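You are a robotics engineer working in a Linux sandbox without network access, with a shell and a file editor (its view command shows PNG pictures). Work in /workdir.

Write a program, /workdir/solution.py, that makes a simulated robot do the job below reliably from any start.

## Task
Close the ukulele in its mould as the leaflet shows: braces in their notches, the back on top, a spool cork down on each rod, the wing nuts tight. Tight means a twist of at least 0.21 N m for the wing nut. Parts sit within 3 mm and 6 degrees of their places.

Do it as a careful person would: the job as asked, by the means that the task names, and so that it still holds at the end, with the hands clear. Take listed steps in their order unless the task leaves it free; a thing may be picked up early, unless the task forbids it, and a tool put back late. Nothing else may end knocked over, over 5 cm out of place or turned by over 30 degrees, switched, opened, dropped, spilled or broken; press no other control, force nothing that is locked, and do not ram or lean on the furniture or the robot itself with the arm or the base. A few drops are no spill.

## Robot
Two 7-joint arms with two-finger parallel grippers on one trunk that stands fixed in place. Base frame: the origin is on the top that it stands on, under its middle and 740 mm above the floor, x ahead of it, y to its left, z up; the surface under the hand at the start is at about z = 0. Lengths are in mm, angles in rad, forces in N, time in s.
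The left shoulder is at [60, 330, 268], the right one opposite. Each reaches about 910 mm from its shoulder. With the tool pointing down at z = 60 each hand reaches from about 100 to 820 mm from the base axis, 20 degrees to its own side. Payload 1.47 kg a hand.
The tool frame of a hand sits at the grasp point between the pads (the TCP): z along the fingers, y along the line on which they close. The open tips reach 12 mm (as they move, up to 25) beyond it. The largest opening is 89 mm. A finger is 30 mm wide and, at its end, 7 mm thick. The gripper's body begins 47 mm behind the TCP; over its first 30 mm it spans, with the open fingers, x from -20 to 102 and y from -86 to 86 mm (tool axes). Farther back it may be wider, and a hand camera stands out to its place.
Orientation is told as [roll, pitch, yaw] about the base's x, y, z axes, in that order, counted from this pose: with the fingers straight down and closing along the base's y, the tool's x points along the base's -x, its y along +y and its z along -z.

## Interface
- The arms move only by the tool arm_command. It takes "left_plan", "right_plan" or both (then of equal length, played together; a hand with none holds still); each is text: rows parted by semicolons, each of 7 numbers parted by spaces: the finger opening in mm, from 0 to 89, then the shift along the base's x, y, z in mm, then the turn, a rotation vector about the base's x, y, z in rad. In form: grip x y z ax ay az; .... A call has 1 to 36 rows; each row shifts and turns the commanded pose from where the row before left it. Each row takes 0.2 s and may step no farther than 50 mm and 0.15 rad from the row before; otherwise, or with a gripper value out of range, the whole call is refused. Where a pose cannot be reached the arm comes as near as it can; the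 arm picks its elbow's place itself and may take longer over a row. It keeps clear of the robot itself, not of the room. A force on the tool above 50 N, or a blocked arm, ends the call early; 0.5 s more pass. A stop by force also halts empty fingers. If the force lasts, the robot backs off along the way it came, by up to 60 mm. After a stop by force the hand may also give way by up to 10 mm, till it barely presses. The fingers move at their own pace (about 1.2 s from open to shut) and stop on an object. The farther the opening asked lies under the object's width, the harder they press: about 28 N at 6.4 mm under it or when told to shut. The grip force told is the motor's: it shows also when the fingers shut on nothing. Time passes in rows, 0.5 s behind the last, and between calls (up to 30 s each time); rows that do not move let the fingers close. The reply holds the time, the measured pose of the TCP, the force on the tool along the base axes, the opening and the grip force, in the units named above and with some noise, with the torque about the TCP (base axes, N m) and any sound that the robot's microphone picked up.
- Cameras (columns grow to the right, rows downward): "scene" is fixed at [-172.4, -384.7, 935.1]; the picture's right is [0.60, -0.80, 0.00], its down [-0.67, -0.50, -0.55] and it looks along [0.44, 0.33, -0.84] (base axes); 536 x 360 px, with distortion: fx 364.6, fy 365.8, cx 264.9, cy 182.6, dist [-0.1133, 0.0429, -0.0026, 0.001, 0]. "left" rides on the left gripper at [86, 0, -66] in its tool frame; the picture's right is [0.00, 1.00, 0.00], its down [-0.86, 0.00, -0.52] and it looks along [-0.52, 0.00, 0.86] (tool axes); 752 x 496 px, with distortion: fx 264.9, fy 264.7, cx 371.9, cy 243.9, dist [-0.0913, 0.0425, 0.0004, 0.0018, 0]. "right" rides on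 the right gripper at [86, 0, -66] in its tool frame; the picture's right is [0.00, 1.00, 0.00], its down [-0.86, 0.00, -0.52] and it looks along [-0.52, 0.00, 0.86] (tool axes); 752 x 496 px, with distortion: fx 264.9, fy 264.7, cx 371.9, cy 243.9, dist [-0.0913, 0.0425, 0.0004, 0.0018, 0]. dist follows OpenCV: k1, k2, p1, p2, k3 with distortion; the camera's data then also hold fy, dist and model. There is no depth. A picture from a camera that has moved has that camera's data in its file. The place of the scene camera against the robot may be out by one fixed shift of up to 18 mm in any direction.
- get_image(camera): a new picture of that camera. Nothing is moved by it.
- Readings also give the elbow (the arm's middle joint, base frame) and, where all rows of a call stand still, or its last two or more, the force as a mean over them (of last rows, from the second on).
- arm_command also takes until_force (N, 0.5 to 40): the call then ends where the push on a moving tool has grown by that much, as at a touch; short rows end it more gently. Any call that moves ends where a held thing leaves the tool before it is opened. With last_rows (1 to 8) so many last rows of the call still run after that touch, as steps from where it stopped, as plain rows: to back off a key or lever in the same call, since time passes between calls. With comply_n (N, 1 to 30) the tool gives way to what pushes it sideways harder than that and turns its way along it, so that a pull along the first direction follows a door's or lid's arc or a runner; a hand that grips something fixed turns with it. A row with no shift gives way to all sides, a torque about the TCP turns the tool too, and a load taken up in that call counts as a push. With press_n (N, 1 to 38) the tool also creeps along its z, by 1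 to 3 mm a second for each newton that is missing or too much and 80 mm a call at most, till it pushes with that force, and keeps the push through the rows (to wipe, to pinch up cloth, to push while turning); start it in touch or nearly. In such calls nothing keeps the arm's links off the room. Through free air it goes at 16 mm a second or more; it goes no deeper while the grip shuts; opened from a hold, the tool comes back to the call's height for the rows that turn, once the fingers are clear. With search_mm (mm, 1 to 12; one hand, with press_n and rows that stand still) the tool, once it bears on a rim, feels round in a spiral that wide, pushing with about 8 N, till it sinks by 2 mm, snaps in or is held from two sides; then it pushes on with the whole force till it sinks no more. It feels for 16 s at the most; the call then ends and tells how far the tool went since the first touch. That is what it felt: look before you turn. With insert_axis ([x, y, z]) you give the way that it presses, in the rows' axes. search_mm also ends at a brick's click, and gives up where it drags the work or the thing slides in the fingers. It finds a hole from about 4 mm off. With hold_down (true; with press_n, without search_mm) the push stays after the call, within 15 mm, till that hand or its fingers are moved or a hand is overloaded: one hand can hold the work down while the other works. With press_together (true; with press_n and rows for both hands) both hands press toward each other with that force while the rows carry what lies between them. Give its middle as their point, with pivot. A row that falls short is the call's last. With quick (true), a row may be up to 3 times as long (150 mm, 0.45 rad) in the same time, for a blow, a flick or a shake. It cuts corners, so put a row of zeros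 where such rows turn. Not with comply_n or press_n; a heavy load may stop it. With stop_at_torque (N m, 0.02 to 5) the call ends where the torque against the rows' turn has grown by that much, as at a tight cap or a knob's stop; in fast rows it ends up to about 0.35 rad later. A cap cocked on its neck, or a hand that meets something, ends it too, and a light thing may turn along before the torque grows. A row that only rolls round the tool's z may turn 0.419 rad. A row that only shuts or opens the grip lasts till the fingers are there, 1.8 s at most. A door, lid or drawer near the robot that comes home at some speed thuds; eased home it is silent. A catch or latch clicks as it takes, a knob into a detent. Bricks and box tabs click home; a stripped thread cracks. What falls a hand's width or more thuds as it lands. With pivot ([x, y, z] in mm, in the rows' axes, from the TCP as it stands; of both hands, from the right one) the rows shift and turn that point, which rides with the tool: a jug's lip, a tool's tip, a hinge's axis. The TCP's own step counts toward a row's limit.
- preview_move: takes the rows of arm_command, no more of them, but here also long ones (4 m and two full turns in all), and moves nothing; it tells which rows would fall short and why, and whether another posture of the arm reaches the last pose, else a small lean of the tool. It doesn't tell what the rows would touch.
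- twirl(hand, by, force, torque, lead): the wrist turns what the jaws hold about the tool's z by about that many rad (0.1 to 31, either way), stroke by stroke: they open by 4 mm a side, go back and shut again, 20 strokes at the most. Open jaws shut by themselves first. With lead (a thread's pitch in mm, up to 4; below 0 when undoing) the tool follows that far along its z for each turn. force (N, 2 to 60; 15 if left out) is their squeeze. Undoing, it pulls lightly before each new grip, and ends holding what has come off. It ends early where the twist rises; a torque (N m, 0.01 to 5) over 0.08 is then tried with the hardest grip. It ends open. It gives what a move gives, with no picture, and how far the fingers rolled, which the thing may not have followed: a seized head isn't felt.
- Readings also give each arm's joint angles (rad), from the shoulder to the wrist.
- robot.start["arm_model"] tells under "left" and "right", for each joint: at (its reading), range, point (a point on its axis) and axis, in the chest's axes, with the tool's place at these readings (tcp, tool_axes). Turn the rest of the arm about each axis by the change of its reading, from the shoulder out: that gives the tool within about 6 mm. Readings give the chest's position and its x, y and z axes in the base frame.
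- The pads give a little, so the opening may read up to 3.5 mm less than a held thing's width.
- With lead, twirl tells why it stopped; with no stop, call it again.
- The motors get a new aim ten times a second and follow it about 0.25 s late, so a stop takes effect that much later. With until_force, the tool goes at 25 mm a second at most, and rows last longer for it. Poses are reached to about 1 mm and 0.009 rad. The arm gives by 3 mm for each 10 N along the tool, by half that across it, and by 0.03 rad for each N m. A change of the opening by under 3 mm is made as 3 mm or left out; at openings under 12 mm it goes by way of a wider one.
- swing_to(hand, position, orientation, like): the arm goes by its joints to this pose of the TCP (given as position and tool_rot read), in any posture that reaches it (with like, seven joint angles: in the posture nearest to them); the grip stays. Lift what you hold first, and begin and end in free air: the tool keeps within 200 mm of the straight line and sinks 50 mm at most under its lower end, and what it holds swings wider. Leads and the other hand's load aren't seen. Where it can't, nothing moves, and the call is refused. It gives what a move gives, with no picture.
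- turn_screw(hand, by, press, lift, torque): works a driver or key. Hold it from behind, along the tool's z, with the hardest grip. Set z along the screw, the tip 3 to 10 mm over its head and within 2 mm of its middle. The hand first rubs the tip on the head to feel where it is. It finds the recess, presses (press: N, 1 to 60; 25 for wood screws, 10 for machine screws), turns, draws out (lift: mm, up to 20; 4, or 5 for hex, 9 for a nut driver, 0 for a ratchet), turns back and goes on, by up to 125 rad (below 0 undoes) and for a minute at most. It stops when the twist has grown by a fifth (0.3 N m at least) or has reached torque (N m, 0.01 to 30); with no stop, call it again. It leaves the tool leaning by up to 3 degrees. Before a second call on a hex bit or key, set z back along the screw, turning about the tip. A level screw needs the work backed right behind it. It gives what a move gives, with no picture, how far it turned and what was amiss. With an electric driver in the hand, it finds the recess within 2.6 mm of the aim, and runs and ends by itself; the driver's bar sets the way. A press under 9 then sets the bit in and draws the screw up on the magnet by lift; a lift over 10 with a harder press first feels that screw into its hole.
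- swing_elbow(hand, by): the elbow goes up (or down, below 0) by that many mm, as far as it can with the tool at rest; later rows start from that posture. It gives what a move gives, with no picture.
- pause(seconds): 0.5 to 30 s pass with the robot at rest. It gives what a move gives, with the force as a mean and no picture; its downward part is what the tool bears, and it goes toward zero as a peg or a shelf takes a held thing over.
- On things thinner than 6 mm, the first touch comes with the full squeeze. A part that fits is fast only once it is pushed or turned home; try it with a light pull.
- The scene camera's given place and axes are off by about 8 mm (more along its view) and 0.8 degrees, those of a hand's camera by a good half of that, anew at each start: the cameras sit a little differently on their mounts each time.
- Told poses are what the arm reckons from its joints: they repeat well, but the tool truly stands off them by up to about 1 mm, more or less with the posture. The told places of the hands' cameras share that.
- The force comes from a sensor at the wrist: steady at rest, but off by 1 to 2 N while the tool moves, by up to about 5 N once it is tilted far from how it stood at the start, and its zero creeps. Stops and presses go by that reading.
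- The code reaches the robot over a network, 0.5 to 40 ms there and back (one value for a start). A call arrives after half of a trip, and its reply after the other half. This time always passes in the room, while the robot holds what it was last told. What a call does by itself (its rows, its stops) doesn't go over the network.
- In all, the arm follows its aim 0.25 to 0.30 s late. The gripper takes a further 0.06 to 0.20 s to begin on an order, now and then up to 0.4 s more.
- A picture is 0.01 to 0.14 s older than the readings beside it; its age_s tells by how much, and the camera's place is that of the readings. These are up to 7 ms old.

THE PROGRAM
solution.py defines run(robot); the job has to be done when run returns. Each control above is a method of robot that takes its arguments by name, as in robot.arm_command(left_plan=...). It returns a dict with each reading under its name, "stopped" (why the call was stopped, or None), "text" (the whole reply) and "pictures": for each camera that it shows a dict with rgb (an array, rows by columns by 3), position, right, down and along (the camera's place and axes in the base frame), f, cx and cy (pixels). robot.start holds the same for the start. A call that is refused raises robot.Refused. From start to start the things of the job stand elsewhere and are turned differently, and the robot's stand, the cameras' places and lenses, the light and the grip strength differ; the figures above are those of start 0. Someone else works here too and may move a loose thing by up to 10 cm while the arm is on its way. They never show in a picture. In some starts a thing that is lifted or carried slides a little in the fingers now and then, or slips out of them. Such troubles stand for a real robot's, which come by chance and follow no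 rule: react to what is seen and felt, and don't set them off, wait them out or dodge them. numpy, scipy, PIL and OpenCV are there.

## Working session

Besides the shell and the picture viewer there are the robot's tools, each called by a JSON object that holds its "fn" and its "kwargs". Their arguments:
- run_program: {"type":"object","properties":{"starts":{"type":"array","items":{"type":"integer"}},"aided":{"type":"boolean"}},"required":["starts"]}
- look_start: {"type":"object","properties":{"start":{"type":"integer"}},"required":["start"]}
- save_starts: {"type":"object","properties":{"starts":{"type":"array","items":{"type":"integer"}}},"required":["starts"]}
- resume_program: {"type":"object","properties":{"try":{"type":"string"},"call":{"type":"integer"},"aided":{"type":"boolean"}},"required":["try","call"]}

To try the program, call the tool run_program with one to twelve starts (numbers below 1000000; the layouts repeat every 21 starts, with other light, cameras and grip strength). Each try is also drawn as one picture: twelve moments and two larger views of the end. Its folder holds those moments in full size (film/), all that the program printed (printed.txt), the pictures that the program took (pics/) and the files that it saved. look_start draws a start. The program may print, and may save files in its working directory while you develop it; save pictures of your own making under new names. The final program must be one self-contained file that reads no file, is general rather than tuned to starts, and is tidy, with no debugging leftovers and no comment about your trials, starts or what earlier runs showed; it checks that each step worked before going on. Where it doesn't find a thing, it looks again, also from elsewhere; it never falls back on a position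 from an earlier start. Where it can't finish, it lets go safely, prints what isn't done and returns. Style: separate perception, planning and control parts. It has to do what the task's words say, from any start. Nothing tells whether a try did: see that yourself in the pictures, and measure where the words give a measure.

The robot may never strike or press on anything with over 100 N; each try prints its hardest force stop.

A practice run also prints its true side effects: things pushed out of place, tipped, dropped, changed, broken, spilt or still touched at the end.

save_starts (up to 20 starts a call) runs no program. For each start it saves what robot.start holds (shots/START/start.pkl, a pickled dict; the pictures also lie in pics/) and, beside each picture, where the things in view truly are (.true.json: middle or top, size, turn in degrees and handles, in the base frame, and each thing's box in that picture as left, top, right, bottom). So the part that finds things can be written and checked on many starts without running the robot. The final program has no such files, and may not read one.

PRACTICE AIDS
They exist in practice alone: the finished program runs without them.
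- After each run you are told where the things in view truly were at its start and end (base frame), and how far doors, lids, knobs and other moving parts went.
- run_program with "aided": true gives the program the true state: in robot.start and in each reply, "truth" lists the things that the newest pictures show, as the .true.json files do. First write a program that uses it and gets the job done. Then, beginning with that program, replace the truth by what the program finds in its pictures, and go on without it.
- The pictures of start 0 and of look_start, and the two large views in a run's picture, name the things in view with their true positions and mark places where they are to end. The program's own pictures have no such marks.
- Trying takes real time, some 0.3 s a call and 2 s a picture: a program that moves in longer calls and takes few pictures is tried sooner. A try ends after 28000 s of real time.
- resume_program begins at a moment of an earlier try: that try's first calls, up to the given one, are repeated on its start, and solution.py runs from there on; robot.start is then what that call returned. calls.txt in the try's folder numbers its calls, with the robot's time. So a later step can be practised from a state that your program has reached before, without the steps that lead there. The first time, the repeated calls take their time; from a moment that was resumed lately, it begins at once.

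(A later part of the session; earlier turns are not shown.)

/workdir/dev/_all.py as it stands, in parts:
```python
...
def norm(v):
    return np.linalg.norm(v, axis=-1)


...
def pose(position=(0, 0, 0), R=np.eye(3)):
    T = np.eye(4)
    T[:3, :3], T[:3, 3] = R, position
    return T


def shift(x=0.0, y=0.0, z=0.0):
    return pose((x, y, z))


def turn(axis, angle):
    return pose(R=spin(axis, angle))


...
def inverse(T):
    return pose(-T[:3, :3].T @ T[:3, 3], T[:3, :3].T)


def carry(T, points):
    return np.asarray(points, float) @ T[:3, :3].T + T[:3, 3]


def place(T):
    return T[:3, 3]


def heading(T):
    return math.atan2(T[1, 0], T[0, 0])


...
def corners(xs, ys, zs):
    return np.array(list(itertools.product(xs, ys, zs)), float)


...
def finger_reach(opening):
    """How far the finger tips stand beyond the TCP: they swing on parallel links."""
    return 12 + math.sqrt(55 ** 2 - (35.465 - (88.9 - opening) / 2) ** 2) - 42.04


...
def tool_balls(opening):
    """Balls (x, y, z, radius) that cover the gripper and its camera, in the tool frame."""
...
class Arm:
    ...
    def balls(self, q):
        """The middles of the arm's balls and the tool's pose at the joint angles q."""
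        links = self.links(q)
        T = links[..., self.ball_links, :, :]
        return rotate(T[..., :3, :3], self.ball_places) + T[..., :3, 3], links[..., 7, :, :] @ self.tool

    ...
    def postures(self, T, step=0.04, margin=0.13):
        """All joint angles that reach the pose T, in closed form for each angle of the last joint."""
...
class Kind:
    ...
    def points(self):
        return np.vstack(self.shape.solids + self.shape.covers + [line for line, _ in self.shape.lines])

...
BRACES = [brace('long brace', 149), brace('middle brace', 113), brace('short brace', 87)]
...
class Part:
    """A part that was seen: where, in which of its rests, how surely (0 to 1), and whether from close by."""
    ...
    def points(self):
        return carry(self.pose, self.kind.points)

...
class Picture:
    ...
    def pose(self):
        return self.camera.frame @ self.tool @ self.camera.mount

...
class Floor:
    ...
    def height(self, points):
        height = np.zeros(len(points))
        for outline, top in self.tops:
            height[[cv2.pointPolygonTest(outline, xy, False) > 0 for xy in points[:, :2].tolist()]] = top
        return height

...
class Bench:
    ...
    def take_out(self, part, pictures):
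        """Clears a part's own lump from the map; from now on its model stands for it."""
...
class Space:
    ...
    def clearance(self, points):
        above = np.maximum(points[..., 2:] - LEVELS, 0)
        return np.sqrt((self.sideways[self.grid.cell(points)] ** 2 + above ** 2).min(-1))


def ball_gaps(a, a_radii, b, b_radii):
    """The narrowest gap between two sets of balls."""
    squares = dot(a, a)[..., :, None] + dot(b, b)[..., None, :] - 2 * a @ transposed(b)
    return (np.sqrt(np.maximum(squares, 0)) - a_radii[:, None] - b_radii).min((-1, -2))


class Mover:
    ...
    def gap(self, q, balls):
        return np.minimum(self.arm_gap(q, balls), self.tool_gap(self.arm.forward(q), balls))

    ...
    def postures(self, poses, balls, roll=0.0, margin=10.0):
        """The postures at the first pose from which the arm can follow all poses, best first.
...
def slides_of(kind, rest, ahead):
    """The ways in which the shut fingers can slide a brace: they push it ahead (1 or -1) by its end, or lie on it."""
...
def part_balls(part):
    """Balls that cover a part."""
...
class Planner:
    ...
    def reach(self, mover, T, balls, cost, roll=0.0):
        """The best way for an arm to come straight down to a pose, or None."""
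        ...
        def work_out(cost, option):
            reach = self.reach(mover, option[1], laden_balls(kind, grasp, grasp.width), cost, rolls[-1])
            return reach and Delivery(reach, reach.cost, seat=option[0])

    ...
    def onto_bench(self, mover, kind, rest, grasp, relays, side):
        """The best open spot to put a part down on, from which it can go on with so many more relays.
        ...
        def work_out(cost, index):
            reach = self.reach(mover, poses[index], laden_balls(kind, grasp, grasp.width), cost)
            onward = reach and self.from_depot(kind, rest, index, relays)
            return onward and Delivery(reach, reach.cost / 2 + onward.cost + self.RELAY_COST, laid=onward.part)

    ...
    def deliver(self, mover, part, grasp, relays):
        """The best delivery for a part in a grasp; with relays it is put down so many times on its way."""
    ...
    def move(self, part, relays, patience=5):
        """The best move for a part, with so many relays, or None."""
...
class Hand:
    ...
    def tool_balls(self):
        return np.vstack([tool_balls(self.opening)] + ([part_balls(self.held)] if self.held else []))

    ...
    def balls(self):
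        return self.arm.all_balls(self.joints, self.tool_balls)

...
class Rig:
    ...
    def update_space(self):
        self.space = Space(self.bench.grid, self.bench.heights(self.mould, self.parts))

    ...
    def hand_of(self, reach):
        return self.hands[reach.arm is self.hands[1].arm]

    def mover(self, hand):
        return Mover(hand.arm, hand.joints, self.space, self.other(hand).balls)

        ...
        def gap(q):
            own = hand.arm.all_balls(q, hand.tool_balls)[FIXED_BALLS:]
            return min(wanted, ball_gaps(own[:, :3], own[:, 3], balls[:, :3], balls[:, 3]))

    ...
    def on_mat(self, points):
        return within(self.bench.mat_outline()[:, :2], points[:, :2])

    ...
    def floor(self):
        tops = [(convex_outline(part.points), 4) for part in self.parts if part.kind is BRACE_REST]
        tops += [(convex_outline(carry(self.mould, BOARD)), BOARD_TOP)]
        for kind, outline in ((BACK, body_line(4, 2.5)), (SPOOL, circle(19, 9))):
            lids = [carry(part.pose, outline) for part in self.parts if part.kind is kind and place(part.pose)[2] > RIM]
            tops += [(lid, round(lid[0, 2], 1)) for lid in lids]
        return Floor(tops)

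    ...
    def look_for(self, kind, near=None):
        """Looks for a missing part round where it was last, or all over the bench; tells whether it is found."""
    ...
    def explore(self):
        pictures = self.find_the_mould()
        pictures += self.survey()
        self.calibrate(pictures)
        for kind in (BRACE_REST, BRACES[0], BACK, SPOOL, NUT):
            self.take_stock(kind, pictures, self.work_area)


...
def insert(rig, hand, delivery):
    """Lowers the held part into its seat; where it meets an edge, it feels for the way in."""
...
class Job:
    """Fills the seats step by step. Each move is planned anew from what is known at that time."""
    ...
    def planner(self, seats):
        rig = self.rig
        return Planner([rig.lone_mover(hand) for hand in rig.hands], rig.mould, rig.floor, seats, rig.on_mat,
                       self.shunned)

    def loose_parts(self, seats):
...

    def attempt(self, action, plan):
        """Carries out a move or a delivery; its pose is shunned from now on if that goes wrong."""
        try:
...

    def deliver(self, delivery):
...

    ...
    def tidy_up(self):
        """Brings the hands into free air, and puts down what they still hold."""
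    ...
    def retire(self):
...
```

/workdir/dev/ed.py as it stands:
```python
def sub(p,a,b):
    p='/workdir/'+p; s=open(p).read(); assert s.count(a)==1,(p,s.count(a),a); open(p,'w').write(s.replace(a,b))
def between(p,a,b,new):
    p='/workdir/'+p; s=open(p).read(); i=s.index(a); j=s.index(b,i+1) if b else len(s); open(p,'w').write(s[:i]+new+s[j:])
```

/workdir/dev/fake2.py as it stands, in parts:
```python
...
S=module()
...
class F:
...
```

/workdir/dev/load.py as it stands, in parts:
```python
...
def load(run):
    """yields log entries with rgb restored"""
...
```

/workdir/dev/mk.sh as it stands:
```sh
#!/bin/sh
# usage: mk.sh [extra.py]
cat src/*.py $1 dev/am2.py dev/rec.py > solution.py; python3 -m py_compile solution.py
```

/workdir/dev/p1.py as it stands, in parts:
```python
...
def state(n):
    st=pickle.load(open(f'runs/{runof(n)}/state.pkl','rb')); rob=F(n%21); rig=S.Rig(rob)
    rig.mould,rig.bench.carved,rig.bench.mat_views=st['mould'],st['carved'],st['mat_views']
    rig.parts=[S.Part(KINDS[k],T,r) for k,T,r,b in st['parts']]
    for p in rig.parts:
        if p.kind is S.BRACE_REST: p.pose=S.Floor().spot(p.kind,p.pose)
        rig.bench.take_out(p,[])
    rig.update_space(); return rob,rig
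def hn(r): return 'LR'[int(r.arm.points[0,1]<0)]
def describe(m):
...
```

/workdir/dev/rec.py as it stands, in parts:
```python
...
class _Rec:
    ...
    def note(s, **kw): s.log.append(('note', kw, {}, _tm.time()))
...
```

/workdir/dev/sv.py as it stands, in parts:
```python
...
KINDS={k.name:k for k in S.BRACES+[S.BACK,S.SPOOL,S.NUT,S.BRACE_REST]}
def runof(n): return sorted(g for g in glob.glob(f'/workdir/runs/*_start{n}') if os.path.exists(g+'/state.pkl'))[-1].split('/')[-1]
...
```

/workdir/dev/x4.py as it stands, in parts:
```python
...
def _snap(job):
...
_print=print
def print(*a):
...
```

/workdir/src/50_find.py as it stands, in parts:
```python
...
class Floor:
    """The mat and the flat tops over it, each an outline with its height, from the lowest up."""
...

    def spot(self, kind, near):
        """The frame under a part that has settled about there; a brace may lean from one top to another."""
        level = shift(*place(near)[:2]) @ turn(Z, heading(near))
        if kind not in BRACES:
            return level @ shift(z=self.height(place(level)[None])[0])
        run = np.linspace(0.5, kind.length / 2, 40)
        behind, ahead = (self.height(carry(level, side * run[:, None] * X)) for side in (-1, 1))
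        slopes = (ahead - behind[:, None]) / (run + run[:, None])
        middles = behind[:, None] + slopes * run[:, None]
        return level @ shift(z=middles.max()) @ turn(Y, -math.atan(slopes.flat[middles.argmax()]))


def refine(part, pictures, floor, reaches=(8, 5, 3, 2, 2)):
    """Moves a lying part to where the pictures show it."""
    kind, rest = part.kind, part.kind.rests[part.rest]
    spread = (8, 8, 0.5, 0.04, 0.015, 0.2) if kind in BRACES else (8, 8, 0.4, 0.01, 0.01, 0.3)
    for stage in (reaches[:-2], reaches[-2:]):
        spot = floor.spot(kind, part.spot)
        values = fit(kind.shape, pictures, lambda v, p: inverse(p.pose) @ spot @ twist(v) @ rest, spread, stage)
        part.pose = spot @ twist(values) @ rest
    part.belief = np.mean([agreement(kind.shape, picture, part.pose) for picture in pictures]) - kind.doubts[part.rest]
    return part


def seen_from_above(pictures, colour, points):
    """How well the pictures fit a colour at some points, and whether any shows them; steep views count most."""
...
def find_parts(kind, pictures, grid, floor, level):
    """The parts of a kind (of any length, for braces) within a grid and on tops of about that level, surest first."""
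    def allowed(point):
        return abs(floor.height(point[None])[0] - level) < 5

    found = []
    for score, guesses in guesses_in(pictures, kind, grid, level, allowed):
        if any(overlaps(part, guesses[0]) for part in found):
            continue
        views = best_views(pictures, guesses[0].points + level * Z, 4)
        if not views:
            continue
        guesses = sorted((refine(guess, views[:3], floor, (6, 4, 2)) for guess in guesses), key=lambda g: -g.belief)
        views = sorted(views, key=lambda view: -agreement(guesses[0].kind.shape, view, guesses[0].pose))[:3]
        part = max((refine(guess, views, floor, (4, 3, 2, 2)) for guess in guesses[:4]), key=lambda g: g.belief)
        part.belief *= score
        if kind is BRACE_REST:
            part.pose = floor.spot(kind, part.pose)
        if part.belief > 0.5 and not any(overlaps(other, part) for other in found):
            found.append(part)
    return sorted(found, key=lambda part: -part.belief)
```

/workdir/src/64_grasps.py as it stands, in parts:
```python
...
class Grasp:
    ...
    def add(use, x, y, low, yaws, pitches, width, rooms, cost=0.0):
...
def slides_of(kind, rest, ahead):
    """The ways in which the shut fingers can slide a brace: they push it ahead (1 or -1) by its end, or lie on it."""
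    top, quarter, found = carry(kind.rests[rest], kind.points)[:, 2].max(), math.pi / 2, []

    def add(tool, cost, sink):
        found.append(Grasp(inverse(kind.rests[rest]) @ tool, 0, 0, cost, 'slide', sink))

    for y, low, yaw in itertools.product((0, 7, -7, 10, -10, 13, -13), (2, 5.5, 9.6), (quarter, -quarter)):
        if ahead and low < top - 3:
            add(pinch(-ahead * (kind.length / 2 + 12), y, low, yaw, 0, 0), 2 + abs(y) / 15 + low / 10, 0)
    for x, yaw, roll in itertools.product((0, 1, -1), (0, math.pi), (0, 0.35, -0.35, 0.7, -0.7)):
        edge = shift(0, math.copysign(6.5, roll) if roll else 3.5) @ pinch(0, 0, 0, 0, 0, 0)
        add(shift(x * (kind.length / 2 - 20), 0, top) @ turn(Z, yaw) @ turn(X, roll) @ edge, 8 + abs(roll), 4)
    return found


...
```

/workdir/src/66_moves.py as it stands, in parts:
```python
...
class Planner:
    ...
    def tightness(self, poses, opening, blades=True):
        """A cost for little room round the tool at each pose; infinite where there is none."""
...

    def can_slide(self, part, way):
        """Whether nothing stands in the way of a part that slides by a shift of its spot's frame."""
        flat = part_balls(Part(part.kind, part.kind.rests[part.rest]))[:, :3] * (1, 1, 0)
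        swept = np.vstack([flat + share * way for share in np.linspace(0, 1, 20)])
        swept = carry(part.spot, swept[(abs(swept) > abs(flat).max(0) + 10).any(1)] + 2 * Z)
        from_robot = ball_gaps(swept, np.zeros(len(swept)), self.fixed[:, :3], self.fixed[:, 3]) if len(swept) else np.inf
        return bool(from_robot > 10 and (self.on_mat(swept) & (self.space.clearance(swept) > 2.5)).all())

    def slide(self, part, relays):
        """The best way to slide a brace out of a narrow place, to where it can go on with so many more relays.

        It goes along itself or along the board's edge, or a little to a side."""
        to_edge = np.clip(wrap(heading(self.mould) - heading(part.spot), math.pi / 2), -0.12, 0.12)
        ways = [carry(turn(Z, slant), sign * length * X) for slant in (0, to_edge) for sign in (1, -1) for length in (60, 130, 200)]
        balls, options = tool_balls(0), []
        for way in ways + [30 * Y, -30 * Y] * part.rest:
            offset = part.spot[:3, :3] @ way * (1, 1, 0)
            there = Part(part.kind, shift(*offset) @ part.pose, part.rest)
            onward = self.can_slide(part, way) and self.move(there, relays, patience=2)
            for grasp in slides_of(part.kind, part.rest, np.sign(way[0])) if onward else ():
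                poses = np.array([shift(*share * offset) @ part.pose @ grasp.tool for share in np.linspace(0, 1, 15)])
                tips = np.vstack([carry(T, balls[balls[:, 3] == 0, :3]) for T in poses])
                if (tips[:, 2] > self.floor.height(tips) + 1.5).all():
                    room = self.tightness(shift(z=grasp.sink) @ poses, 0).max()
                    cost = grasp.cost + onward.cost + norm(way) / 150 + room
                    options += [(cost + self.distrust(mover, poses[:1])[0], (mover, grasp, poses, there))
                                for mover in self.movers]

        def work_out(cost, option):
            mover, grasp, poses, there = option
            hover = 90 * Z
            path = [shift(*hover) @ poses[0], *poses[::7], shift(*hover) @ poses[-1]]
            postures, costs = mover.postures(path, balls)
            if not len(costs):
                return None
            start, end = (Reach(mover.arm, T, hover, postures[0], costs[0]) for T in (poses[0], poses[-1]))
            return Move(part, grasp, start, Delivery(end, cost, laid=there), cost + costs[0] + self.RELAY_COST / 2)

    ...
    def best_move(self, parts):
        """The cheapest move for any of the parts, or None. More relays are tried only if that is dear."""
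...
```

```bash
cd /workdir && export OMP_NUM_THREADS=1 OPENBLAS_NUM_THREADS=1; python3 - <<'EOF'
import sys; sys.path.insert(0,'dev')
from ed import *
sub('src/50_find.py',"""- kind.doubts[part.rest]
    return part
""","""- kind.doubts[part.rest]
    if kind in BRACES:  # a lean to one side is hard to tell, and the pads take it out anyway
        part.pose = part.pose @ turn(X, -values[3])
    return part
""")
sub('dev/p1.py',"        rig.bench.take_out(p,[])\n","        if p.kind in S.BRACES: p.pose=p.pose@S.turn(S.X,-np.arcsin(p.spot[2,1]))\n        rig.bench.take_out(p,[])\n")
EOF
python3 dev/p4.py
```

```text
22 [239.56 -61.17  27.19] [-0.   -0.01 -1.  ] floor -11.1 body -7.4 tips -4.5 0
22 [239.56 -61.13  30.69] [-0.   -0.01 -1.  ] floor -7.6 body -5.9 tips -2.1 0
22 [239.56 -61.08  34.78] [-0.   -0.01 -1.  ] floor -3.5 body -5.2 tips 0.0 0
22 [232.56 -61.13  27.19] [-0.   -0.01 -1.  ] floor -11.1 body -0.4 tips -4.5 1
22 [232.56 -61.09  30.69] [-0.   -0.01 -1.  ] floor -7.6 body 0.8 tips -2.1 1
22 [232.56 -61.04  34.78] [-0.   -0.01 -1.  ] floor -3.5 body 2.2 tips 0.0 0
22 [246.56 -61.21  27.19] [-0.   -0.01 -1.  ] floor -11.1 body -14.2 tips -4.8 3
22 [246.56 -61.17  30.69] [-0.   -0.01 -1.  ] floor -7.6 body -12.8 tips -4.8 3
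22 [246.56 -61.12  34.78] [-0.   -0.01 -1.  ] floor -3.5 body -12.8 tips -4.8 3
22 [229.56 -61.11  27.19] [-0.   -0.01 -1.  ] floor -1.1 body 2.0 tips -4.5 1
22 [229.56 -61.07  30.69] [-0.   -0.01 -1.  ] floor 2.4 body 3.2 tips -2.1 1
22 [229.56 -61.03  34.78] [-0.   -0.01 -1.  ] floor 6.5 body 4.8 tips 0.0 1
22 [249.56 -61.22  27.19] [-0.   -0.01 -1.  ] floor -11.1 body -16.3 tips -6.0 3
22 [249.56 -61.18  30.69] [-0.   -0.01 -1.  ] floor -7.6 body -14.1 tips -6.0 3
22 [249.56 -61.14  34.78] [-0.   -0.01 -1.  ] floor -3.5 body -14.0 tips -6.0 3
22 [226.56 -61.1   27.19] [-0.   -0.01 -1.  ] floor -1.1 body 4.1 tips -4.5 1
22 [226.56 -61.06  30.69] [-0.   -0.01 -1.  ] floor 2.4 body 5.5 tips -2.1 1
22 [226.56 -61.01  34.79] [-0.   -0.01 -1.  ] floor 6.5 body 7.1 tips 0.0 1
22 [252.56 -61.24  27.19] [-0.   -0.01 -1.  ] floor -11.1 body -18.3 tips -6.0 3
22 [252.56 -61.2   30.69] [-0.   -0.01 -1.  ] floor -7.6 body -15.9 tips -6.0 3
22 [252.56 -61.15  34.78] [-0.   -0.01 -1.  ] floor -3.5 body -14.0 tips -6.0 3
39 [231.38 -25.26  25.67] [-0. -0. -1.] floor -12.6 body 0.8 tips -4.5 1
39 [231.38 -25.25  29.17] [-0. -0. -1.] floor -9.1 body 2.2 tips -3.6 8
39 [231.38 -25.24  33.27] [-0. -0. -1.] floor -5.0 body 2.2 tips 0.0 0
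39 [224.4  -24.85  25.67] [-0. -0. -1.] floor -2.6 body 2.7 tips -4.5 1
39 [224.4  -24.84  29.17] [-0. -0. -1.] floor 0.9 body 6.2 tips -3.6 1
39 [224.4  -24.83  33.27] [-0. -0. -1.] floor 5.0 body 9.8 tips 0.0 1
39 [238.37 -25.68  25.67] [-0. -0. -1.] floor -12.6 body -6.2 tips -4.5 0
39 [238.37 -25.67  29.17] [-0. -0. -1.] floor -9.1 body -5.2 tips -3.6 0
39 [238.37 -25.66  33.27] [-0. -0. -1.] floor -5.0 body -5.2 tips 0.0 0
39 [221.4  -24.67  25.67] [-0. -0. -1.] floor -2.6 body 2.7 tips -4.5 1
39 [221.4  -24.66  29.17] [-0. -0. -1.] floor 0.9 body 6.2 tips -3.6 1
39 [221.4  -24.65  33.27] [-0. -0. -1.] floor 5.0 body 10.3 tips 0.0 1
39 [241.36 -25.86  25.67] [-0. -0. -1.] floor -12.6 body -8.6 tips -4.5 0
39 [241.37 -25.85  29.17] [-0. -0. -1.] floor -9.1 body -7.8 tips -3.6 0
39 [241.37 -25.84  33.27] [-0. -0. -1.] floor -5.0 body -7.8 tips 0.0 0
39 [218.41 -24.49  25.67] [-0. -0. -1.] floor -2.6 body 2.7 tips -4.5 1
39 [218.41 -24.48  29.17] [-0. -0. -1.] floor 0.9 body 6.2 tips -3.6 1
39 [218.41 -24.47  33.27] [-0. -0. -1.] floor 5.0 body 10.3 tips 0.0 1
39 [244.36 -26.04  25.67] [-0. -0. -1.] floor -12.6 body -10.9 tips -4.5 0
39 [244.36 -26.03  29.17] [-0. -0. -1.] floor -9.1 body -10.2 tips -3.6 0
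39 [244.36 -26.02  33.27] [-0. -0. -1.] floor -5.0 body -10.2 tips -2.2 1
```

```bash
cd /workdir && export OMP_NUM_THREADS=1 OPENBLAS_NUM_THREADS=1; python3 - <<'EOF'
import sys; sys.path.insert(0,'dev')
from ed import *
between('src/66_moves.py','    def can_slide(','    def slide(','''    def in_the_way(self, part, points, margin):
        """Whether something other than a brace itself stands within a margin of any of the points."""
        beside = (abs(carry(inverse(part.spot), points)[:, :2]) > (part.kind.length / 2 + 8, 11)).any(1)
        return bool((self.space.clearance(points[beside]) < margin).any())

    def can_slide(self, part, offset):
        """Whether a brace stays on the mat and meets nothing as it slides."""
        line = part_balls(part)[:, :3] * (1, 1, 0) + 2 * Z
        swept = np.vstack([line + share * offset for share in np.linspace(0, 1, 20)])
        return (ball_gaps(swept, np.zeros(len(swept)), self.fixed[:, :3], self.fixed[:, 3]) > 10
                and self.on_mat(swept).all() and not self.in_the_way(part, swept, 2.5))

''')
sub('src/66_moves.py',"self.can_slide(part, way) and","self.can_slide(part, offset) and")
between('src/66_moves.py',"                tips = np.vstack([carry(T, balls[balls","                    cost = grasp.cost + onward","""                tips = np.vstack([carry(T, corners((-16.5, -5, 5, 16.5), (-7, 7), (finger_reach(0),))) for T in poses])
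                if (tips[:, 2] > self.floor.height(tips) + 1.5).all() and not self.in_the_way(part, tips, 0.3):
                    room = self.tightness(poses, 0, blades=False).max()
""")
EOF
timeout 550 python3 dev/p1.py 6 22 39
```

```text
22 long brace [240.  25.] r0 R cost 10.7 (0.8,0.8) pitch 0 op 0 hov 90/90 q5 0.0/0.0 -> SLIDE sink0 [-86.5  13.   27.3] [240. 225.] t 1
22 moves 23 relays 4 swings 86 time 27
39 long brace [237.  61.] r0 R cost 16.2 (1.1,1.1) pitch -0 op 0 hov 90/90 q5 -0.5/-0.5 -> SLIDE sink4 [-54.5   2.2  31.5] [236. 261.] t 3
39 moves 21 relays 2 swings 71 time 22
```

```bash
cd /workdir && export OMP_NUM_THREADS=1 OPENBLAS_NUM_THREADS=1; python3 - <<'EOF'
import sys; sys.path.insert(0,'dev')
from ed import *
between('src/50_find.py','    def spot(self, kind, near):','        run = np.linspace(0.5','''    def level_spot(self, near):
        """The level frame on the top that lies under a pose."""
        return shift(*place(near)[:2], self.height(place(near)[None])[0]) @ turn(Z, heading(near))

    def spot(self, kind, near):
        """The frame under a part that has settled about there; a brace may lean from one top to another."""
        if kind not in BRACES:
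            return self.level_spot(near)
        level = shift(*place(near)[:2]) @ turn(Z, heading(near))
''')
sub('src/50_find.py',"part.pose = floor.spot(kind, part.pose)","part.pose = floor.level_spot(part.pose)")
sub('src/66_moves.py',"        balls, options = tool_balls(0), []\n        for way in ways +","        settled, options = self.floor.level_spot(part.spot) @ part.kind.rests[part.rest], []\n        for way in ways +")
sub('src/66_moves.py',"shift(*offset) @ part.pose, part.rest)","shift(*offset) @ settled, part.rest)")
sub('src/66_moves.py',"shift(*share * offset) @ part.pose @ grasp.tool","shift(*share * offset) @ settled @ grasp.tool")
sub('src/66_moves.py',"            postures, costs = mover.postures(path, balls)\n            if not len(costs):\n                return None\n            start, end","            postures, costs = mover.postures(path, tool_balls(0))\n            if not len(costs):\n                return None\n            start, end")
EOF
timeout 550 python3 dev/p1.py 6 22 39; cat > dev/p5.py <<'EOF'
"""plan from a snapshot: p5.py RUN K"""
import sys; sys.path.insert(0,'dev')
from p1 import *
import zlib
L=pickle.load(open(f'runs/{sys.argv[1]}/log.pkl','rb')); s=[l[1]['snap'] for l in L if l[0]=='note' and l[1].get('tag')=='snap'][int(sys.argv[2])]
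rob=F(0); rob.start=s['start']; job=S.Job(rob); rig=job.rig; rig.hands[0].readings.update(s['readings']); rig.mould=s['mould']
c,m=pickle.loads(zlib.decompress(s['maps'])); rig.bench.carved,rig.bench.mat_views=c,m.astype(np.uint8)
rig.parts=[S.Part(KINDS[k],T,r,b) for k,T,r,b in s['parts']]
for p in rig.parts:
    if p.kind is S.BRACE_REST: p.pose=S.Floor().level_spot(p.pose)
    if p.kind in S.BRACES: p.pose=p.pose@S.turn(S.X,-np.arcsin(p.spot[2,1]))
for step,ii in zip(job.steps,s['seats']):
    for seat,(i,seat.done) in zip(step,ii): seat.part=None if i is None else rig.parts[i]
rig.update_space(); seats=[[x for x in st if not x.done] for st in job.steps if not all(x.done for x in st)][0]
parts=job.loose_parts(seats); print([(p.kind.name,S.place(p.pose).round(1),p.rest,round(np.degrees(S.heading(p.spot)),1)) for p in parts+[p for p in rig.parts if p.kind is S.BRACE_REST]])
t=time.time(); PL=job.planner(seats); m=PL.best_move(parts); print(m and describe(m),round(time.time()-t))
EOF
python3 dev/p5.py 019_start64 2; python3 dev/p5.py 019_start64 4
```

```text
22 long brace [240.  25.] r0 R cost 10.7 (0.8,0.8) pitch 0 op 0 hov 90/90 q5 0.0/0.0 -> SLIDE sink0 [-86.5  13.   27.3] [240. 225.] t 1
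22 moves 23 relays 4 swings 86 time 27
39 long brace [237.  61.] r0 R cost 9.7 (0.8,0.8) pitch 0 op 0 hov 90/90 q5 -0.0/-0.0 -> SLIDE sink0 [-86.5   7.   27.3] [236. 261.] t 1
39 moves 21 relays 2 swings 71 time 22
[('long brace', array([239.8,  24.2,   5.8]), 0, np.float64(89.7)), ('brace rest', array([216.4,  63.1,   0. ]), 0, np.float64(93.7))]
long brace [240.  24.] r0 R cost 10.4 (0.8,0.8) pitch 0 op 0 hov 90/90 q5 0.0/0.0 -> SLIDE sink0 [-86.5  13.   27.3] [240. 224.] 1
[('long brace', array([237.3,  26.3,   3.4]), 1, np.float64(91.5)), ('brace rest', array([216.4,  63.1,   0. ]), 0, np.float64(93.7))]
None 2
```

```bash
cd /workdir && export OMP_NUM_THREADS=1 OPENBLAS_NUM_THREADS=1; cat > dev/p6.py <<'EOF'
exec(open('dev/p5.py').read())
part=parts[0]; settled=PL.floor.level_spot(part.spot)@part.kind.rests[1]
for L in (130,200):
  off=np.array((0,L,0.)); there=S.Part(part.kind,S.shift(*off)@settled,1); print(L,PL.can_slide(part,off),(lambda m:m and describe(m))(PL.move(there,1,2)))
balls=S.tool_balls(0); gap=PL.movers[0].tool_gap
for g in S.slides_of(part.kind,1,1):
    poses=np.array([S.shift(*s*off)@settled@g.tool for s in np.linspace(0,1,15)])
    tips=np.vstack([S.carry(T,S.corners((-16.5,-5,5,16.5),(-7,7),(S.finger_reach(0),))) for T in poses])
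    if g.sink: print(S.place(poses[0]),poses[0][:3,2],'floor %.1f'%(tips[:,2]-PL.floor.height(tips)).min(),PL.in_the_way(part,tips,.3),'body %.1f'%(gap(poses,balls[balls[:,3]>6]).min()))
EOF
python3 dev/p6.py 019_start64 4
```

```text
[('long brace', array([237.3,  26.3,   3.4]), 1, np.float64(91.5)), ('brace rest', array([216.4,  63.1,   0. ]), 0, np.float64(93.7))]
None 2
130 True None
200 True long brace [237. 226.] r1 R cost 9.9 (1.5,2.6) pitch 9 op 30 hov 90/0 q5 0.0/1.2 -> PASS long brace [380.   0.] r0 L cost 5.7 (1.1,1.2) pitch 0 op 30 hov 56/90 q5 1.0/0.0 -> RELAY [129. -20.]
[233.77  26.17  31.22] [ 0.  0. -1.] floor 3.0 False body -5.4
[239.47  26.32  31.98] [-0.34 -0.01 -0.94] floor 6.8 False body -31.5
[235.07  26.2   31.98] [ 0.34  0.01 -0.94] floor -2.4 True body 11.7
[247.9   26.54  29.71] [-0.64 -0.02 -0.76] floor 6.7 False body -30.6
[226.64  25.98  29.71] [ 0.64  0.02 -0.76] floor 1.7 False body 17.0
[240.77  26.35  31.22] [ 0.  0. -1.] floor -7.0 True body -11.8
[235.07  26.2   31.98] [ 0.34  0.01 -0.94] floor -2.4 True body 11.7
[239.47  26.32  31.98] [-0.34 -0.01 -0.94] floor 6.8 False body -31.5
[226.64  25.98  29.71] [ 0.64  0.02 -0.76] floor 1.7 False body 17.0
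[247.9   26.54  29.71] [-0.64 -0.02 -0.76] floor 6.7 False body -30.6
[232.35  80.65  31.22] [ 0.  0. -1.] floor 3.0 True body -5.4
[238.05  80.8   31.98] [-0.34 -0.01 -0.94] floor 6.8 False body -31.5
[233.65  80.69  31.98] [ 0.34  0.01 -0.94] floor -2.4 True body 16.8
[246.48  81.02  29.71] [-0.64 -0.02 -0.76] floor 6.7 False body -30.6
[225.22  80.47  29.71] [ 0.64  0.02 -0.76] floor 1.7 False body 17.0
[239.35  80.83  31.22] [ 0.  0. -1.] floor -7.0 True body -9.8
[233.65  80.69  31.98] [ 0.34  0.01 -0.94] floor -2.4 True body 16.8
[238.05  80.8   31.98] [-0.34 -0.01 -0.94] floor 6.8 False body -31.5
[225.22  80.47  29.71] [ 0.64  0.02 -0.76] floor 1.7 False body 17.0
[246.48  81.02  29.71] [-0.64 -0.02 -0.76] floor 6.7 False body -30.6
[235.19 -28.31  31.22] [ 0.  0. -1.] floor 3.0 False body -19.3
[240.89 -28.16  31.98] [-0.34 -0.01 -0.94] floor 6.8 False body -32.1
[236.49 -28.28  31.98] [ 0.34  0.01 -0.94] floor -2.4 True body -3.2
[249.32 -27.94  29.71] [-0.64 -0.02 -0.76] floor 6.7 False body -30.6
[228.06 -28.5   29.71] [ 0.64  0.02 -0.76] floor 1.7 False body 17.0
[242.19 -28.13  31.22] [ 0.  0. -1.] floor -7.0 True body -19.8
[236.49 -28.28  31.98] [ 0.34  0.01 -0.94] floor -2.4 True body -3.2
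[240.89 -28.16  31.98] [-0.34 -0.01 -0.94] floor 6.8 False body -32.1
[228.06 -28.5   29.71] [ 0.64  0.02 -0.76] floor 1.7 False body 17.0
[249.32 -27.94  29.71] [-0.64 -0.02 -0.76] floor 6.7 False body -30.6
```

```bash
cd /workdir && export OMP_NUM_THREADS=1 OPENBLAS_NUM_THREADS=1; cat > dev/p6.py <<'EOF'
exec(open('dev/p5.py').read())
part=parts[0]
ch=S.cheapest
def spy(options,work_out,patience,most=200):
    options=list(options)
    if 'slide' in work_out.__qualname__:
        for c,(mv,g,poses,there) in options: print(round(c,1),mv.arm.points[0,1].round(),S.place(poses[0]),poses[0][:3,0],S.place(poses[-1]),[len(mv.postures([T],S.tool_balls(0))[1]) for T in poses[::7]])
    return ch(options,work_out,patience,most)
S.cheapest=spy; print(PL.slide(part,1))
EOF
python3 dev/p6.py 019_start64 4
```

```text
[('long brace', array([237.3,  26.3,   3.4]), 1, np.float64(91.5)), ('brace rest', array([216.4,  63.1,   0. ]), 0, np.float64(93.7))]
None 2
inf -330.0 [239.47  26.32  31.98] [ 0.03 -1.    0.  ] [234.27 226.25  31.98] [47, 46, 31]
inf 330.0 [239.47  26.32  31.98] [ 0.03 -1.    0.  ] [234.27 226.25  31.98] [59, 60, 59]
inf -330.0 [247.9   26.54  29.71] [ 0.03 -1.    0.  ] [242.7  226.47  29.71] [50, 43, 38]
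inf 330.0 [247.9   26.54  29.71] [ 0.03 -1.    0.  ] [242.7  226.47  29.71] [56, 58, 60]
20.9 -330.0 [226.64  25.98  29.71] [ 0.03 -1.    0.  ] [221.44 225.92  29.71] [0, 7, 0]
20.9 330.0 [226.64  25.98  29.71] [ 0.03 -1.    0.  ] [221.44 225.92  29.71] [0, 9, 0]
inf -330.0 [239.47  26.32  31.98] [-0.03  1.    0.  ] [234.27 226.25  31.98] [53, 54, 52]
inf 330.0 [239.47  26.32  31.98] [-0.03  1.    0.  ] [234.27 226.25  31.98] [55, 60, 59]
24.0 -330.0 [226.64  25.98  29.71] [-0.03  1.    0.  ] [221.44 225.92  29.71] [0, 5, 0]
24.0 330.0 [226.64  25.98  29.71] [-0.03  1.    0.  ] [221.44 225.92  29.71] [0, 14, 0]
inf -330.0 [247.9   26.54  29.71] [-0.03  1.    0.  ] [242.7  226.47  29.71] [53, 50, 51]
inf 330.0 [247.9   26.54  29.71] [-0.03  1.    0.  ] [242.7  226.47  29.71] [54, 58, 60]
inf -330.0 [238.05  80.8   31.98] [ 0.03 -1.    0.  ] [232.85 280.73  31.98] [44, 37, 27]
inf 330.0 [238.05  80.8   31.98] [ 0.03 -1.    0.  ] [232.85 280.73  31.98] [60, 60, 57]
inf -330.0 [246.48  81.02  29.71] [ 0.03 -1.    0.  ] [241.28 280.95  29.71] [42, 43, 43]
inf 330.0 [246.48  81.02  29.71] [ 0.03 -1.    0.  ] [241.28 280.95  29.71] [57, 59, 60]
inf -330.0 [225.22  80.47  29.71] [ 0.03 -1.    0.  ] [220.02 280.4   29.71] [8, 11, 0]
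inf 330.0 [225.22  80.47  29.71] [ 0.03 -1.    0.  ] [220.02 280.4   29.71] [35, 0, 0]
inf -330.0 [238.05  80.8   31.98] [-0.03  1.    0.  ] [232.85 280.73  31.98] [54, 53, 46]
inf 330.0 [238.05  80.8   31.98] [-0.03  1.    0.  ] [232.85 280.73  31.98] [60, 59, 56]
inf -330.0 [225.22  80.47  29.71] [-0.03  1.    0.  ] [220.02 280.4   29.71] [5, 4, 0]
inf 330.0 [225.22  80.47  29.71] [-0.03  1.    0.  ] [220.02 280.4   29.71] [37, 0, 0]
inf -330.0 [246.48  81.02  29.71] [-0.03  1.    0.  ] [241.28 280.95  29.71] [48, 52, 47]
inf 330.0 [246.48  81.02  29.71] [-0.03  1.    0.  ] [241.28 280.95  29.71] [58, 60, 60]
inf -330.0 [240.89 -28.16  31.98] [ 0.03 -1.    0.  ] [235.68 171.77  31.98] [55, 46, 40]
inf 330.0 [240.89 -28.16  31.98] [ 0.03 -1.    0.  ] [235.68 171.77  31.98] [56, 60, 60]
inf -330.0 [249.32 -27.94  29.71] [ 0.03 -1.    0.  ] [244.11 171.99  29.71] [52, 44, 44]
inf 330.0 [249.32 -27.94  29.71] [ 0.03 -1.    0.  ] [244.11 171.99  29.71] [54, 58, 60]
20.6 -330.0 [228.06 -28.5   29.71] [ 0.03 -1.    0.  ] [222.86 171.44  29.71] [0, 11, 11]
20.6 330.0 [228.06 -28.5   29.71] [ 0.03 -1.    0.  ] [222.86 171.44  29.71] [0, 35, 0]
inf -330.0 [240.89 -28.16  31.98] [-0.03  1.    0.  ] [235.68 171.77  31.98] [59, 54, 51]
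inf 330.0 [240.89 -28.16  31.98] [-0.03  1.    0.  ] [235.68 171.77  31.98] [48, 58, 60]
20.6 -330.0 [228.06 -28.5   29.71] [-0.03  1.    0.  ] [222.86 171.44  29.71] [0, 4, 3]
20.6 330.0 [228.06 -28.5   29.71] [-0.03  1.    0.  ] [222.86 171.44  29.71] [0, 36, 0]
inf -330.0 [249.32 -27.94  29.71] [-0.03  1.    0.  ] [244.11 171.99  29.71] [54, 48, 50]
inf 330.0 [249.32 -27.94  29.71] [-0.03  1.    0.  ] [244.11 171.99  29.71] [50, 55, 60]
inf -330.0 [233.77  26.17  31.22] [ 0.03 -1.    0.  ] [233.56 226.17  31.22] [44, 31, 28]
inf 330.0 [233.77  26.17  31.22] [ 0.03 -1.    0.  ] [233.56 226.17  31.22] [60, 53, 0]
inf -330.0 [239.47  26.32  31.98] [ 0.03 -1.    0.  ] [239.26 226.32  31.98] [47, 46, 33]
inf 330.0 [239.47  26.32  31.98] [ 0.03 -1.    0.  ] [239.26 226.32  31.98] [59, 60, 59]
inf -330.0 [247.9   26.54  29.71] [ 0.03 -1.    0.  ] [247.69 226.54  29.71] [50, 43, 38]
inf 330.0 [247.9   26.54  29.71] [ 0.03 -1.    0.  ] [247.69 226.54  29.71] [56, 58, 60]
20.7 -330.0 [226.64  25.98  29.71] [ 0.03 -1.    0.  ] [226.43 225.98  29.71] [0, 8, 0]
20.7 330.0 [226.64  25.98  29.71] [ 0.03 -1.    0.  ] [226.43 225.98  29.71] [0, 10, 0]
inf -330.0 [239.47  26.32  31.98] [-0.03  1.    0.  ] [239.26 226.32  31.98] [53, 54, 52]
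inf 330.0 [239.47  26.32  31.98] [-0.03  1.    0.  ] [239.26 226.32  31.98] [55, 60, 60]
22.0 -330.0 [226.64  25.98  29.71] [-0.03  1.    0.  ] [226.43 225.98  29.71] [0, 5, 0]
22.0 330.0 [226.64  25.98  29.71] [-0.03  1.    0.  ] [226.43 225.98  29.71] [0, 12, 0]
inf -330.0 [247.9   26.54  29.71] [-0.03  1.    0.  ] [247.69 226.54  29.71] [53, 50, 51]
inf 330.0 [247.9   26.54  29.71] [-0.03  1.    0.  ] [247.69 226.54  29.71] [54, 58, 60]
inf -330.0 [238.05  80.8   31.98] [ 0.03 -1.    0.  ] [237.84 280.8   31.98] [44, 38, 27]
inf 330.0 [238.05  80.8   31.98] [ 0.03 -1.    0.  ] [237.84 280.8   31.98] [60, 60, 58]
inf -330.0 [246.48  81.02  29.71] [ 0.03 -1.    0.  ] [246.27 281.02  29.71] [42, 43, 43]
inf 330.0 [246.48  81.02  29.71] [ 0.03 -1.    0.  ] [246.27 281.02  29.71] [57, 59, 60]
inf -330.0 [225.22  80.47  29.71] [ 0.03 -1.    0.  ] [225.02 280.47  29.71] [8, 11, 0]
inf 330.0 [225.22  80.47  29.71] [ 0.03 -1.    0.  ] [225.02 280.47  29.71] [35, 0, 0]
inf -330.0 [238.05  80.8   31.98] [-0.03  1.    0.  ] [237.84 280.8   31.98] [54, 53, 44]
inf 330.0 [238.05  80.8   31.98] [-0.03  1.    0.  ] [237.84 280.8   31.98] [60, 60, 57]
inf -330.0 [225.22  80.47  29.71] [-0.03  1.    0.  ] [225.02 280.47  29.71] [5, 5, 0]
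inf 330.0 [225.22  80.47  29.71] [-0.03  1.    0.  ] [225.02 280.47  29.71] [37, 0, 0]
inf -330.0 [246.48  81.02  29.71] [-0.03  1.    0.  ] [246.27 281.02  29.71] [48, 52, 47]
inf 330.0 [246.48  81.02  29.71] [-0.03  1.    0.  ] [246.27 281.02  29.71] [58, 60, 60]
inf -330.0 [235.19 -28.31  31.22] [ 0.03 -1.    0.  ] [234.98 171.69  31.22] [52, 37, 26]
inf 330.0 [235.19 -28.31  31.22] [ 0.03 -1.    0.  ] [234.98 171.69  31.22] [50, 60, 25]
inf -330.0 [240.89 -28.16  31.98] [ 0.03 -1.    0.  ] [240.68 171.84  31.98] [55, 46, 39]
inf 330.0 [240.89 -28.16  31.98] [ 0.03 -1.    0.  ] [240.68 171.84  31.98] [56, 60, 60]
inf -330.0 [249.32 -27.94  29.71] [ 0.03 -1.    0.  ] [249.11 172.06  29.71] [52, 43, 44]
inf 330.0 [249.32 -27.94  29.71] [ 0.03 -1.    0.  ] [249.11 172.06  29.71] [54, 58, 60]
20.5 -330.0 [228.06 -28.5   29.71] [ 0.03 -1.    0.  ] [227.85 171.5   29.71] [0, 8, 11]
20.5 330.0 [228.06 -28.5   29.71] [ 0.03 -1.    0.  ] [227.85 171.5   29.71] [0, 35, 0]
inf -330.0 [240.89 -28.16  31.98] [-0.03  1.    0.  ] [240.68 171.84  31.98] [59, 54, 51]
inf 330.0 [240.89 -28.16  31.98] [-0.03  1.    0.  ] [240.68 171.84  31.98] [48, 58, 60]
20.5 -330.0 [228.06 -28.5   29.71] [-0.03  1.    0.  ] [227.85 171.5   29.71] [0, 6, 4]
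20.5 330.0 [228.06 -28.5   29.71] [-0.03  1.    0.  ] [227.85 171.5   29.71] [0, 35, 0]
inf -330.0 [249.32 -27.94  29.71] [-0.03  1.    0.  ] [249.11 172.06  29.71] [54, 48, 49]
inf 330.0 [249.32 -27.94  29.71] [-0.03  1.    0.  ] [249.11 172.06  29.71] [50, 55, 60]
None
```

```bash
cd /workdir && export OMP_NUM_THREADS=1 OPENBLAS_NUM_THREADS=1; python3 - <<'EOF'
import sys; sys.path.insert(0,'dev')
from ed import *
sub('src/64_grasps.py',"""    for x, yaw, roll in itertools.product((0, 1, -1), (0, math.pi), (0, 0.35, -0.35, 0.7, -0.7)):
""","""    for x, y, yaw, roll in itertools.product((0, 1, -1), {0, 5 * rest, -5 * rest}, (0, math.pi), np.arange(-3, 4) * 0.23):
""")
sub('src/64_grasps.py',"add(shift(x * (kind.length / 2 - 20), 0, top) @ turn(Z, yaw) @ turn(X, roll) @ edge, 8 + abs(roll), 4)","add(shift(x * (kind.length / 2 - 20), y, top) @ turn(Z, yaw) @ turn(X, roll) @ edge, 8 + abs(roll) + abs(y) / 5, 4)")
EOF
python3 dev/p5.py 019_start64 4
cat > dev/x8.py <<'EOF'
# experiment: only the hard parts (dear moves), till they lie at a depot or are seated
def run(robot):
    job=Job(robot); rig=job.rig; rig.explore(); t0=rig.hands[0].readings['time']; c0=_tm.process_time()
    def hard(p):
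        xy=place(p.pose)[:2]; m=carry(inverse(rig.mould),place(p.pose))
        return min(norm(xy-(60,330)),norm(xy-(60,-330)))<150 or p.kind is BRACES[0] and abs(m[0])<126 and abs(m[1])<190
    seats=[s for st in job.steps for s in st]
    _print([(p.kind.name,place(p.pose)[:2].round()) for p in job.loose_parts(seats) if hard(p)])
    for k in range(16):
        try:
            job.tidy_up()
            while rig.lost: rig.look_for(*rig.lost.pop())
            parts=[p for p in job.loose_parts(seats) if hard(p)]
            if not parts or _tm.process_time()>c0+300: break
            robot.note(tag='snap',snap=_snap(job))
            PL=job.planner(seats); m=PL.best_move(parts)
            if m is None: _print('no move'); break
            _print(int(rig.hands[0].readings['time']),m.part.kind.name,place(m.part.pose)[:2].round(),m.grasp.use,'c%.1f'%m.reach.cost,'pitch %.0f'%np.degrees(np.arcsin(m.reach.pose[2,0])))
            if m.grasp.use=='slide': job.attempt(slide,m)
            elif job.attempt(pick,m):
                hand=rig.hand_of(m.reach); _print('  held',round(hand.opening,1))
                if m.delivery.seat and m.part.kind not in BRACES:
                    d=PL.onto_bench(PL.movers[hand is rig.hands[1]],m.part.kind,m.part.rest,m.grasp,0,0); job.deliver(d); d.laid.examined=True
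                else: job.deliver(m.delivery)
        except Trouble as e: _print('!!',e)
    job.retire()
EOF
sh dev/mk.sh "dev/x4.py dev/x8.py"; cat dev/dry.py | head -30; python3 - <<'EOF'
import sys; sys.path.insert(0,'dev')
from p1 import *
for n in range(22,43):
    st=pickle.load(open(f'runs/{runof(n)}/state.pkl','rb'))
    print(n%21,[(k[:6],int(min(np.hypot(T[0,3]-60,abs(T[1,3])-330),999))) for k,T,r,b in st['parts'] if k!='brace rest' and np.hypot(T[0,3]-60,abs(T[1,3])-330)<150])
EOF
```

```text
[('long brace', array([237.3,  26.3,   3.4]), 1, np.float64(91.5)), ('brace rest', array([216.4,  63.1,   0. ]), 0, np.float64(93.7))]
long brace [237.  26.] r1 R cost 24.3 (1.8,1.8) pitch 0 op 0 hov 90/90 q5 -0.7/-0.7 -> SLIDE sink4 [ 0.  28.1 -9.9] [237. 226.] 2
"""dry.py N: runs the dev solution's job on a kinematic fake (no contact, stale pictures) to catch slips of the pen"""
import sys,pickle,importlib.util,numpy as np,glob,os,time
from scipy.spatial.transform import Rotation as Rot
spec=importlib.util.spec_from_file_location('sol','/workdir/solution.py'); S=importlib.util.module_from_spec(spec); sys.modules['sol']=S; spec.loader.exec_module(S)
n=int(sys.argv[1])
class F:
    class Refused(Exception): pass
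    def __init__(s):
        s.start=pickle.load(open(f'/workdir/shots/{n%21}/start.pkl','rb')); s.st={k:v for k,v in s.start.items() if k!='pictures'}; s.tw=0; s.calls=0
    def H(s,h): return [x for x in job.rig.hands if x.name==h][0]
    def put(s,h,T):
        s.st[h+'_position']=S.place(T); s.st[h+'_tool_rot']=Rot.from_matrix((T@S.POINTING_DOWN)[:3,:3]).as_euler('xyz')
    def swing_to(s,hand,position,orientation,like):
        s.st.update({hand+'_joint angles':like,hand+'_position':position,hand+'_tool_rot':orientation,'stopped':None}); return dict(s.st)
    def pause(s,seconds): return dict(s.st)
    def get_image(s,camera):
        H=s.H(camera); C=H.told_pose@H.camera.mount; return dict(pictures={camera:dict(s.start['pictures'][camera],position=C[:3,3],right=C[:3,0],down=C[:3,1],along=C[:3,2])})
    def arm_command(s,left_plan=None,right_plan=None,until_force=None,stop_at_torque=None,**kw):
        h='left' if left_plan else 'right'; H=s.H(h); rows=np.array([r.split() for r in (left_plan or right_plan).split(';')],float); T=H.told_aim; q=H.joints; s.st['stopped']=None
        assert len(rows)<=36 and (S.norm(rows[:,1:4])<=50).all() and all(S.norm(r[4:])<=(.419 if abs(S.unit(r[4:])@T[:3,2])>.99 else .15) for r in rows),rows
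        for r in rows:
            T=S.pose(S.place(T)+r[1:4],Rot.from_rotvec(r[4:]).as_matrix()@T[:3,:3]); Q=H.arm.postures(T,margin=0.02)
            if len(Q): q=Q[S.norm(Q-q).argmin()]
        f=sys._getframe(1); names={}
        while f: names[f.f_code.co_name]=f.f_locals; f=f.f_back
        if until_force and ('insert' in names or 'start_nut' in names or 'lay' in names or 'drag' in names): T=S.shift(z=4)@T; s.st['stopped']='force'
        if 'thread_holds' in names: T=H.told_pose
        if stop_at_torque and names.get('run_down',{}).get('_',9)>2: s.st['stopped']='torque'; T=T@S.turn(S.Z,-1); Q=H.arm.postures(T,margin=0.02); q=Q[S.norm(Q-q).argmin()]
        s.tw=s.tw-.9*rows[:,6].sum() if 'tighten' in names else 0
        s.st[h+'_ft_torque']=[0,0,s.tw]; s.st[h+'_mean force']=[0,0,-6 if rows[0,3]==2.5 else 0]
1 [('spool', 109), ('spool', 144)]
2 []
3 [('spool', 144)]
4 [('spool', 126), ('wing n', 117)]
5 []
6 [('short ', 133), ('spool', 123), ('wing n', 116)]
7 [('long b', 136), ('spool', 125)]
8 [('spool', 119)]
9 [('long b', 129)]
10 [('short ', 137)]
11 [('spool', 113)]
12 []
13 [('middle', 126), ('spool', 138)]
14 [('spool', 107), ('spool', 120), ('wing n', 85)]
15 [('short ', 129), ('spool', 120), ('spool', 123)]
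16 [('short ', 113)]
17 [('long b', 104)]
18 [('spool', 146)]
19 []
20 [('short ', 108), ('wing n', 121)]
0 [('wing n', 102)]
```

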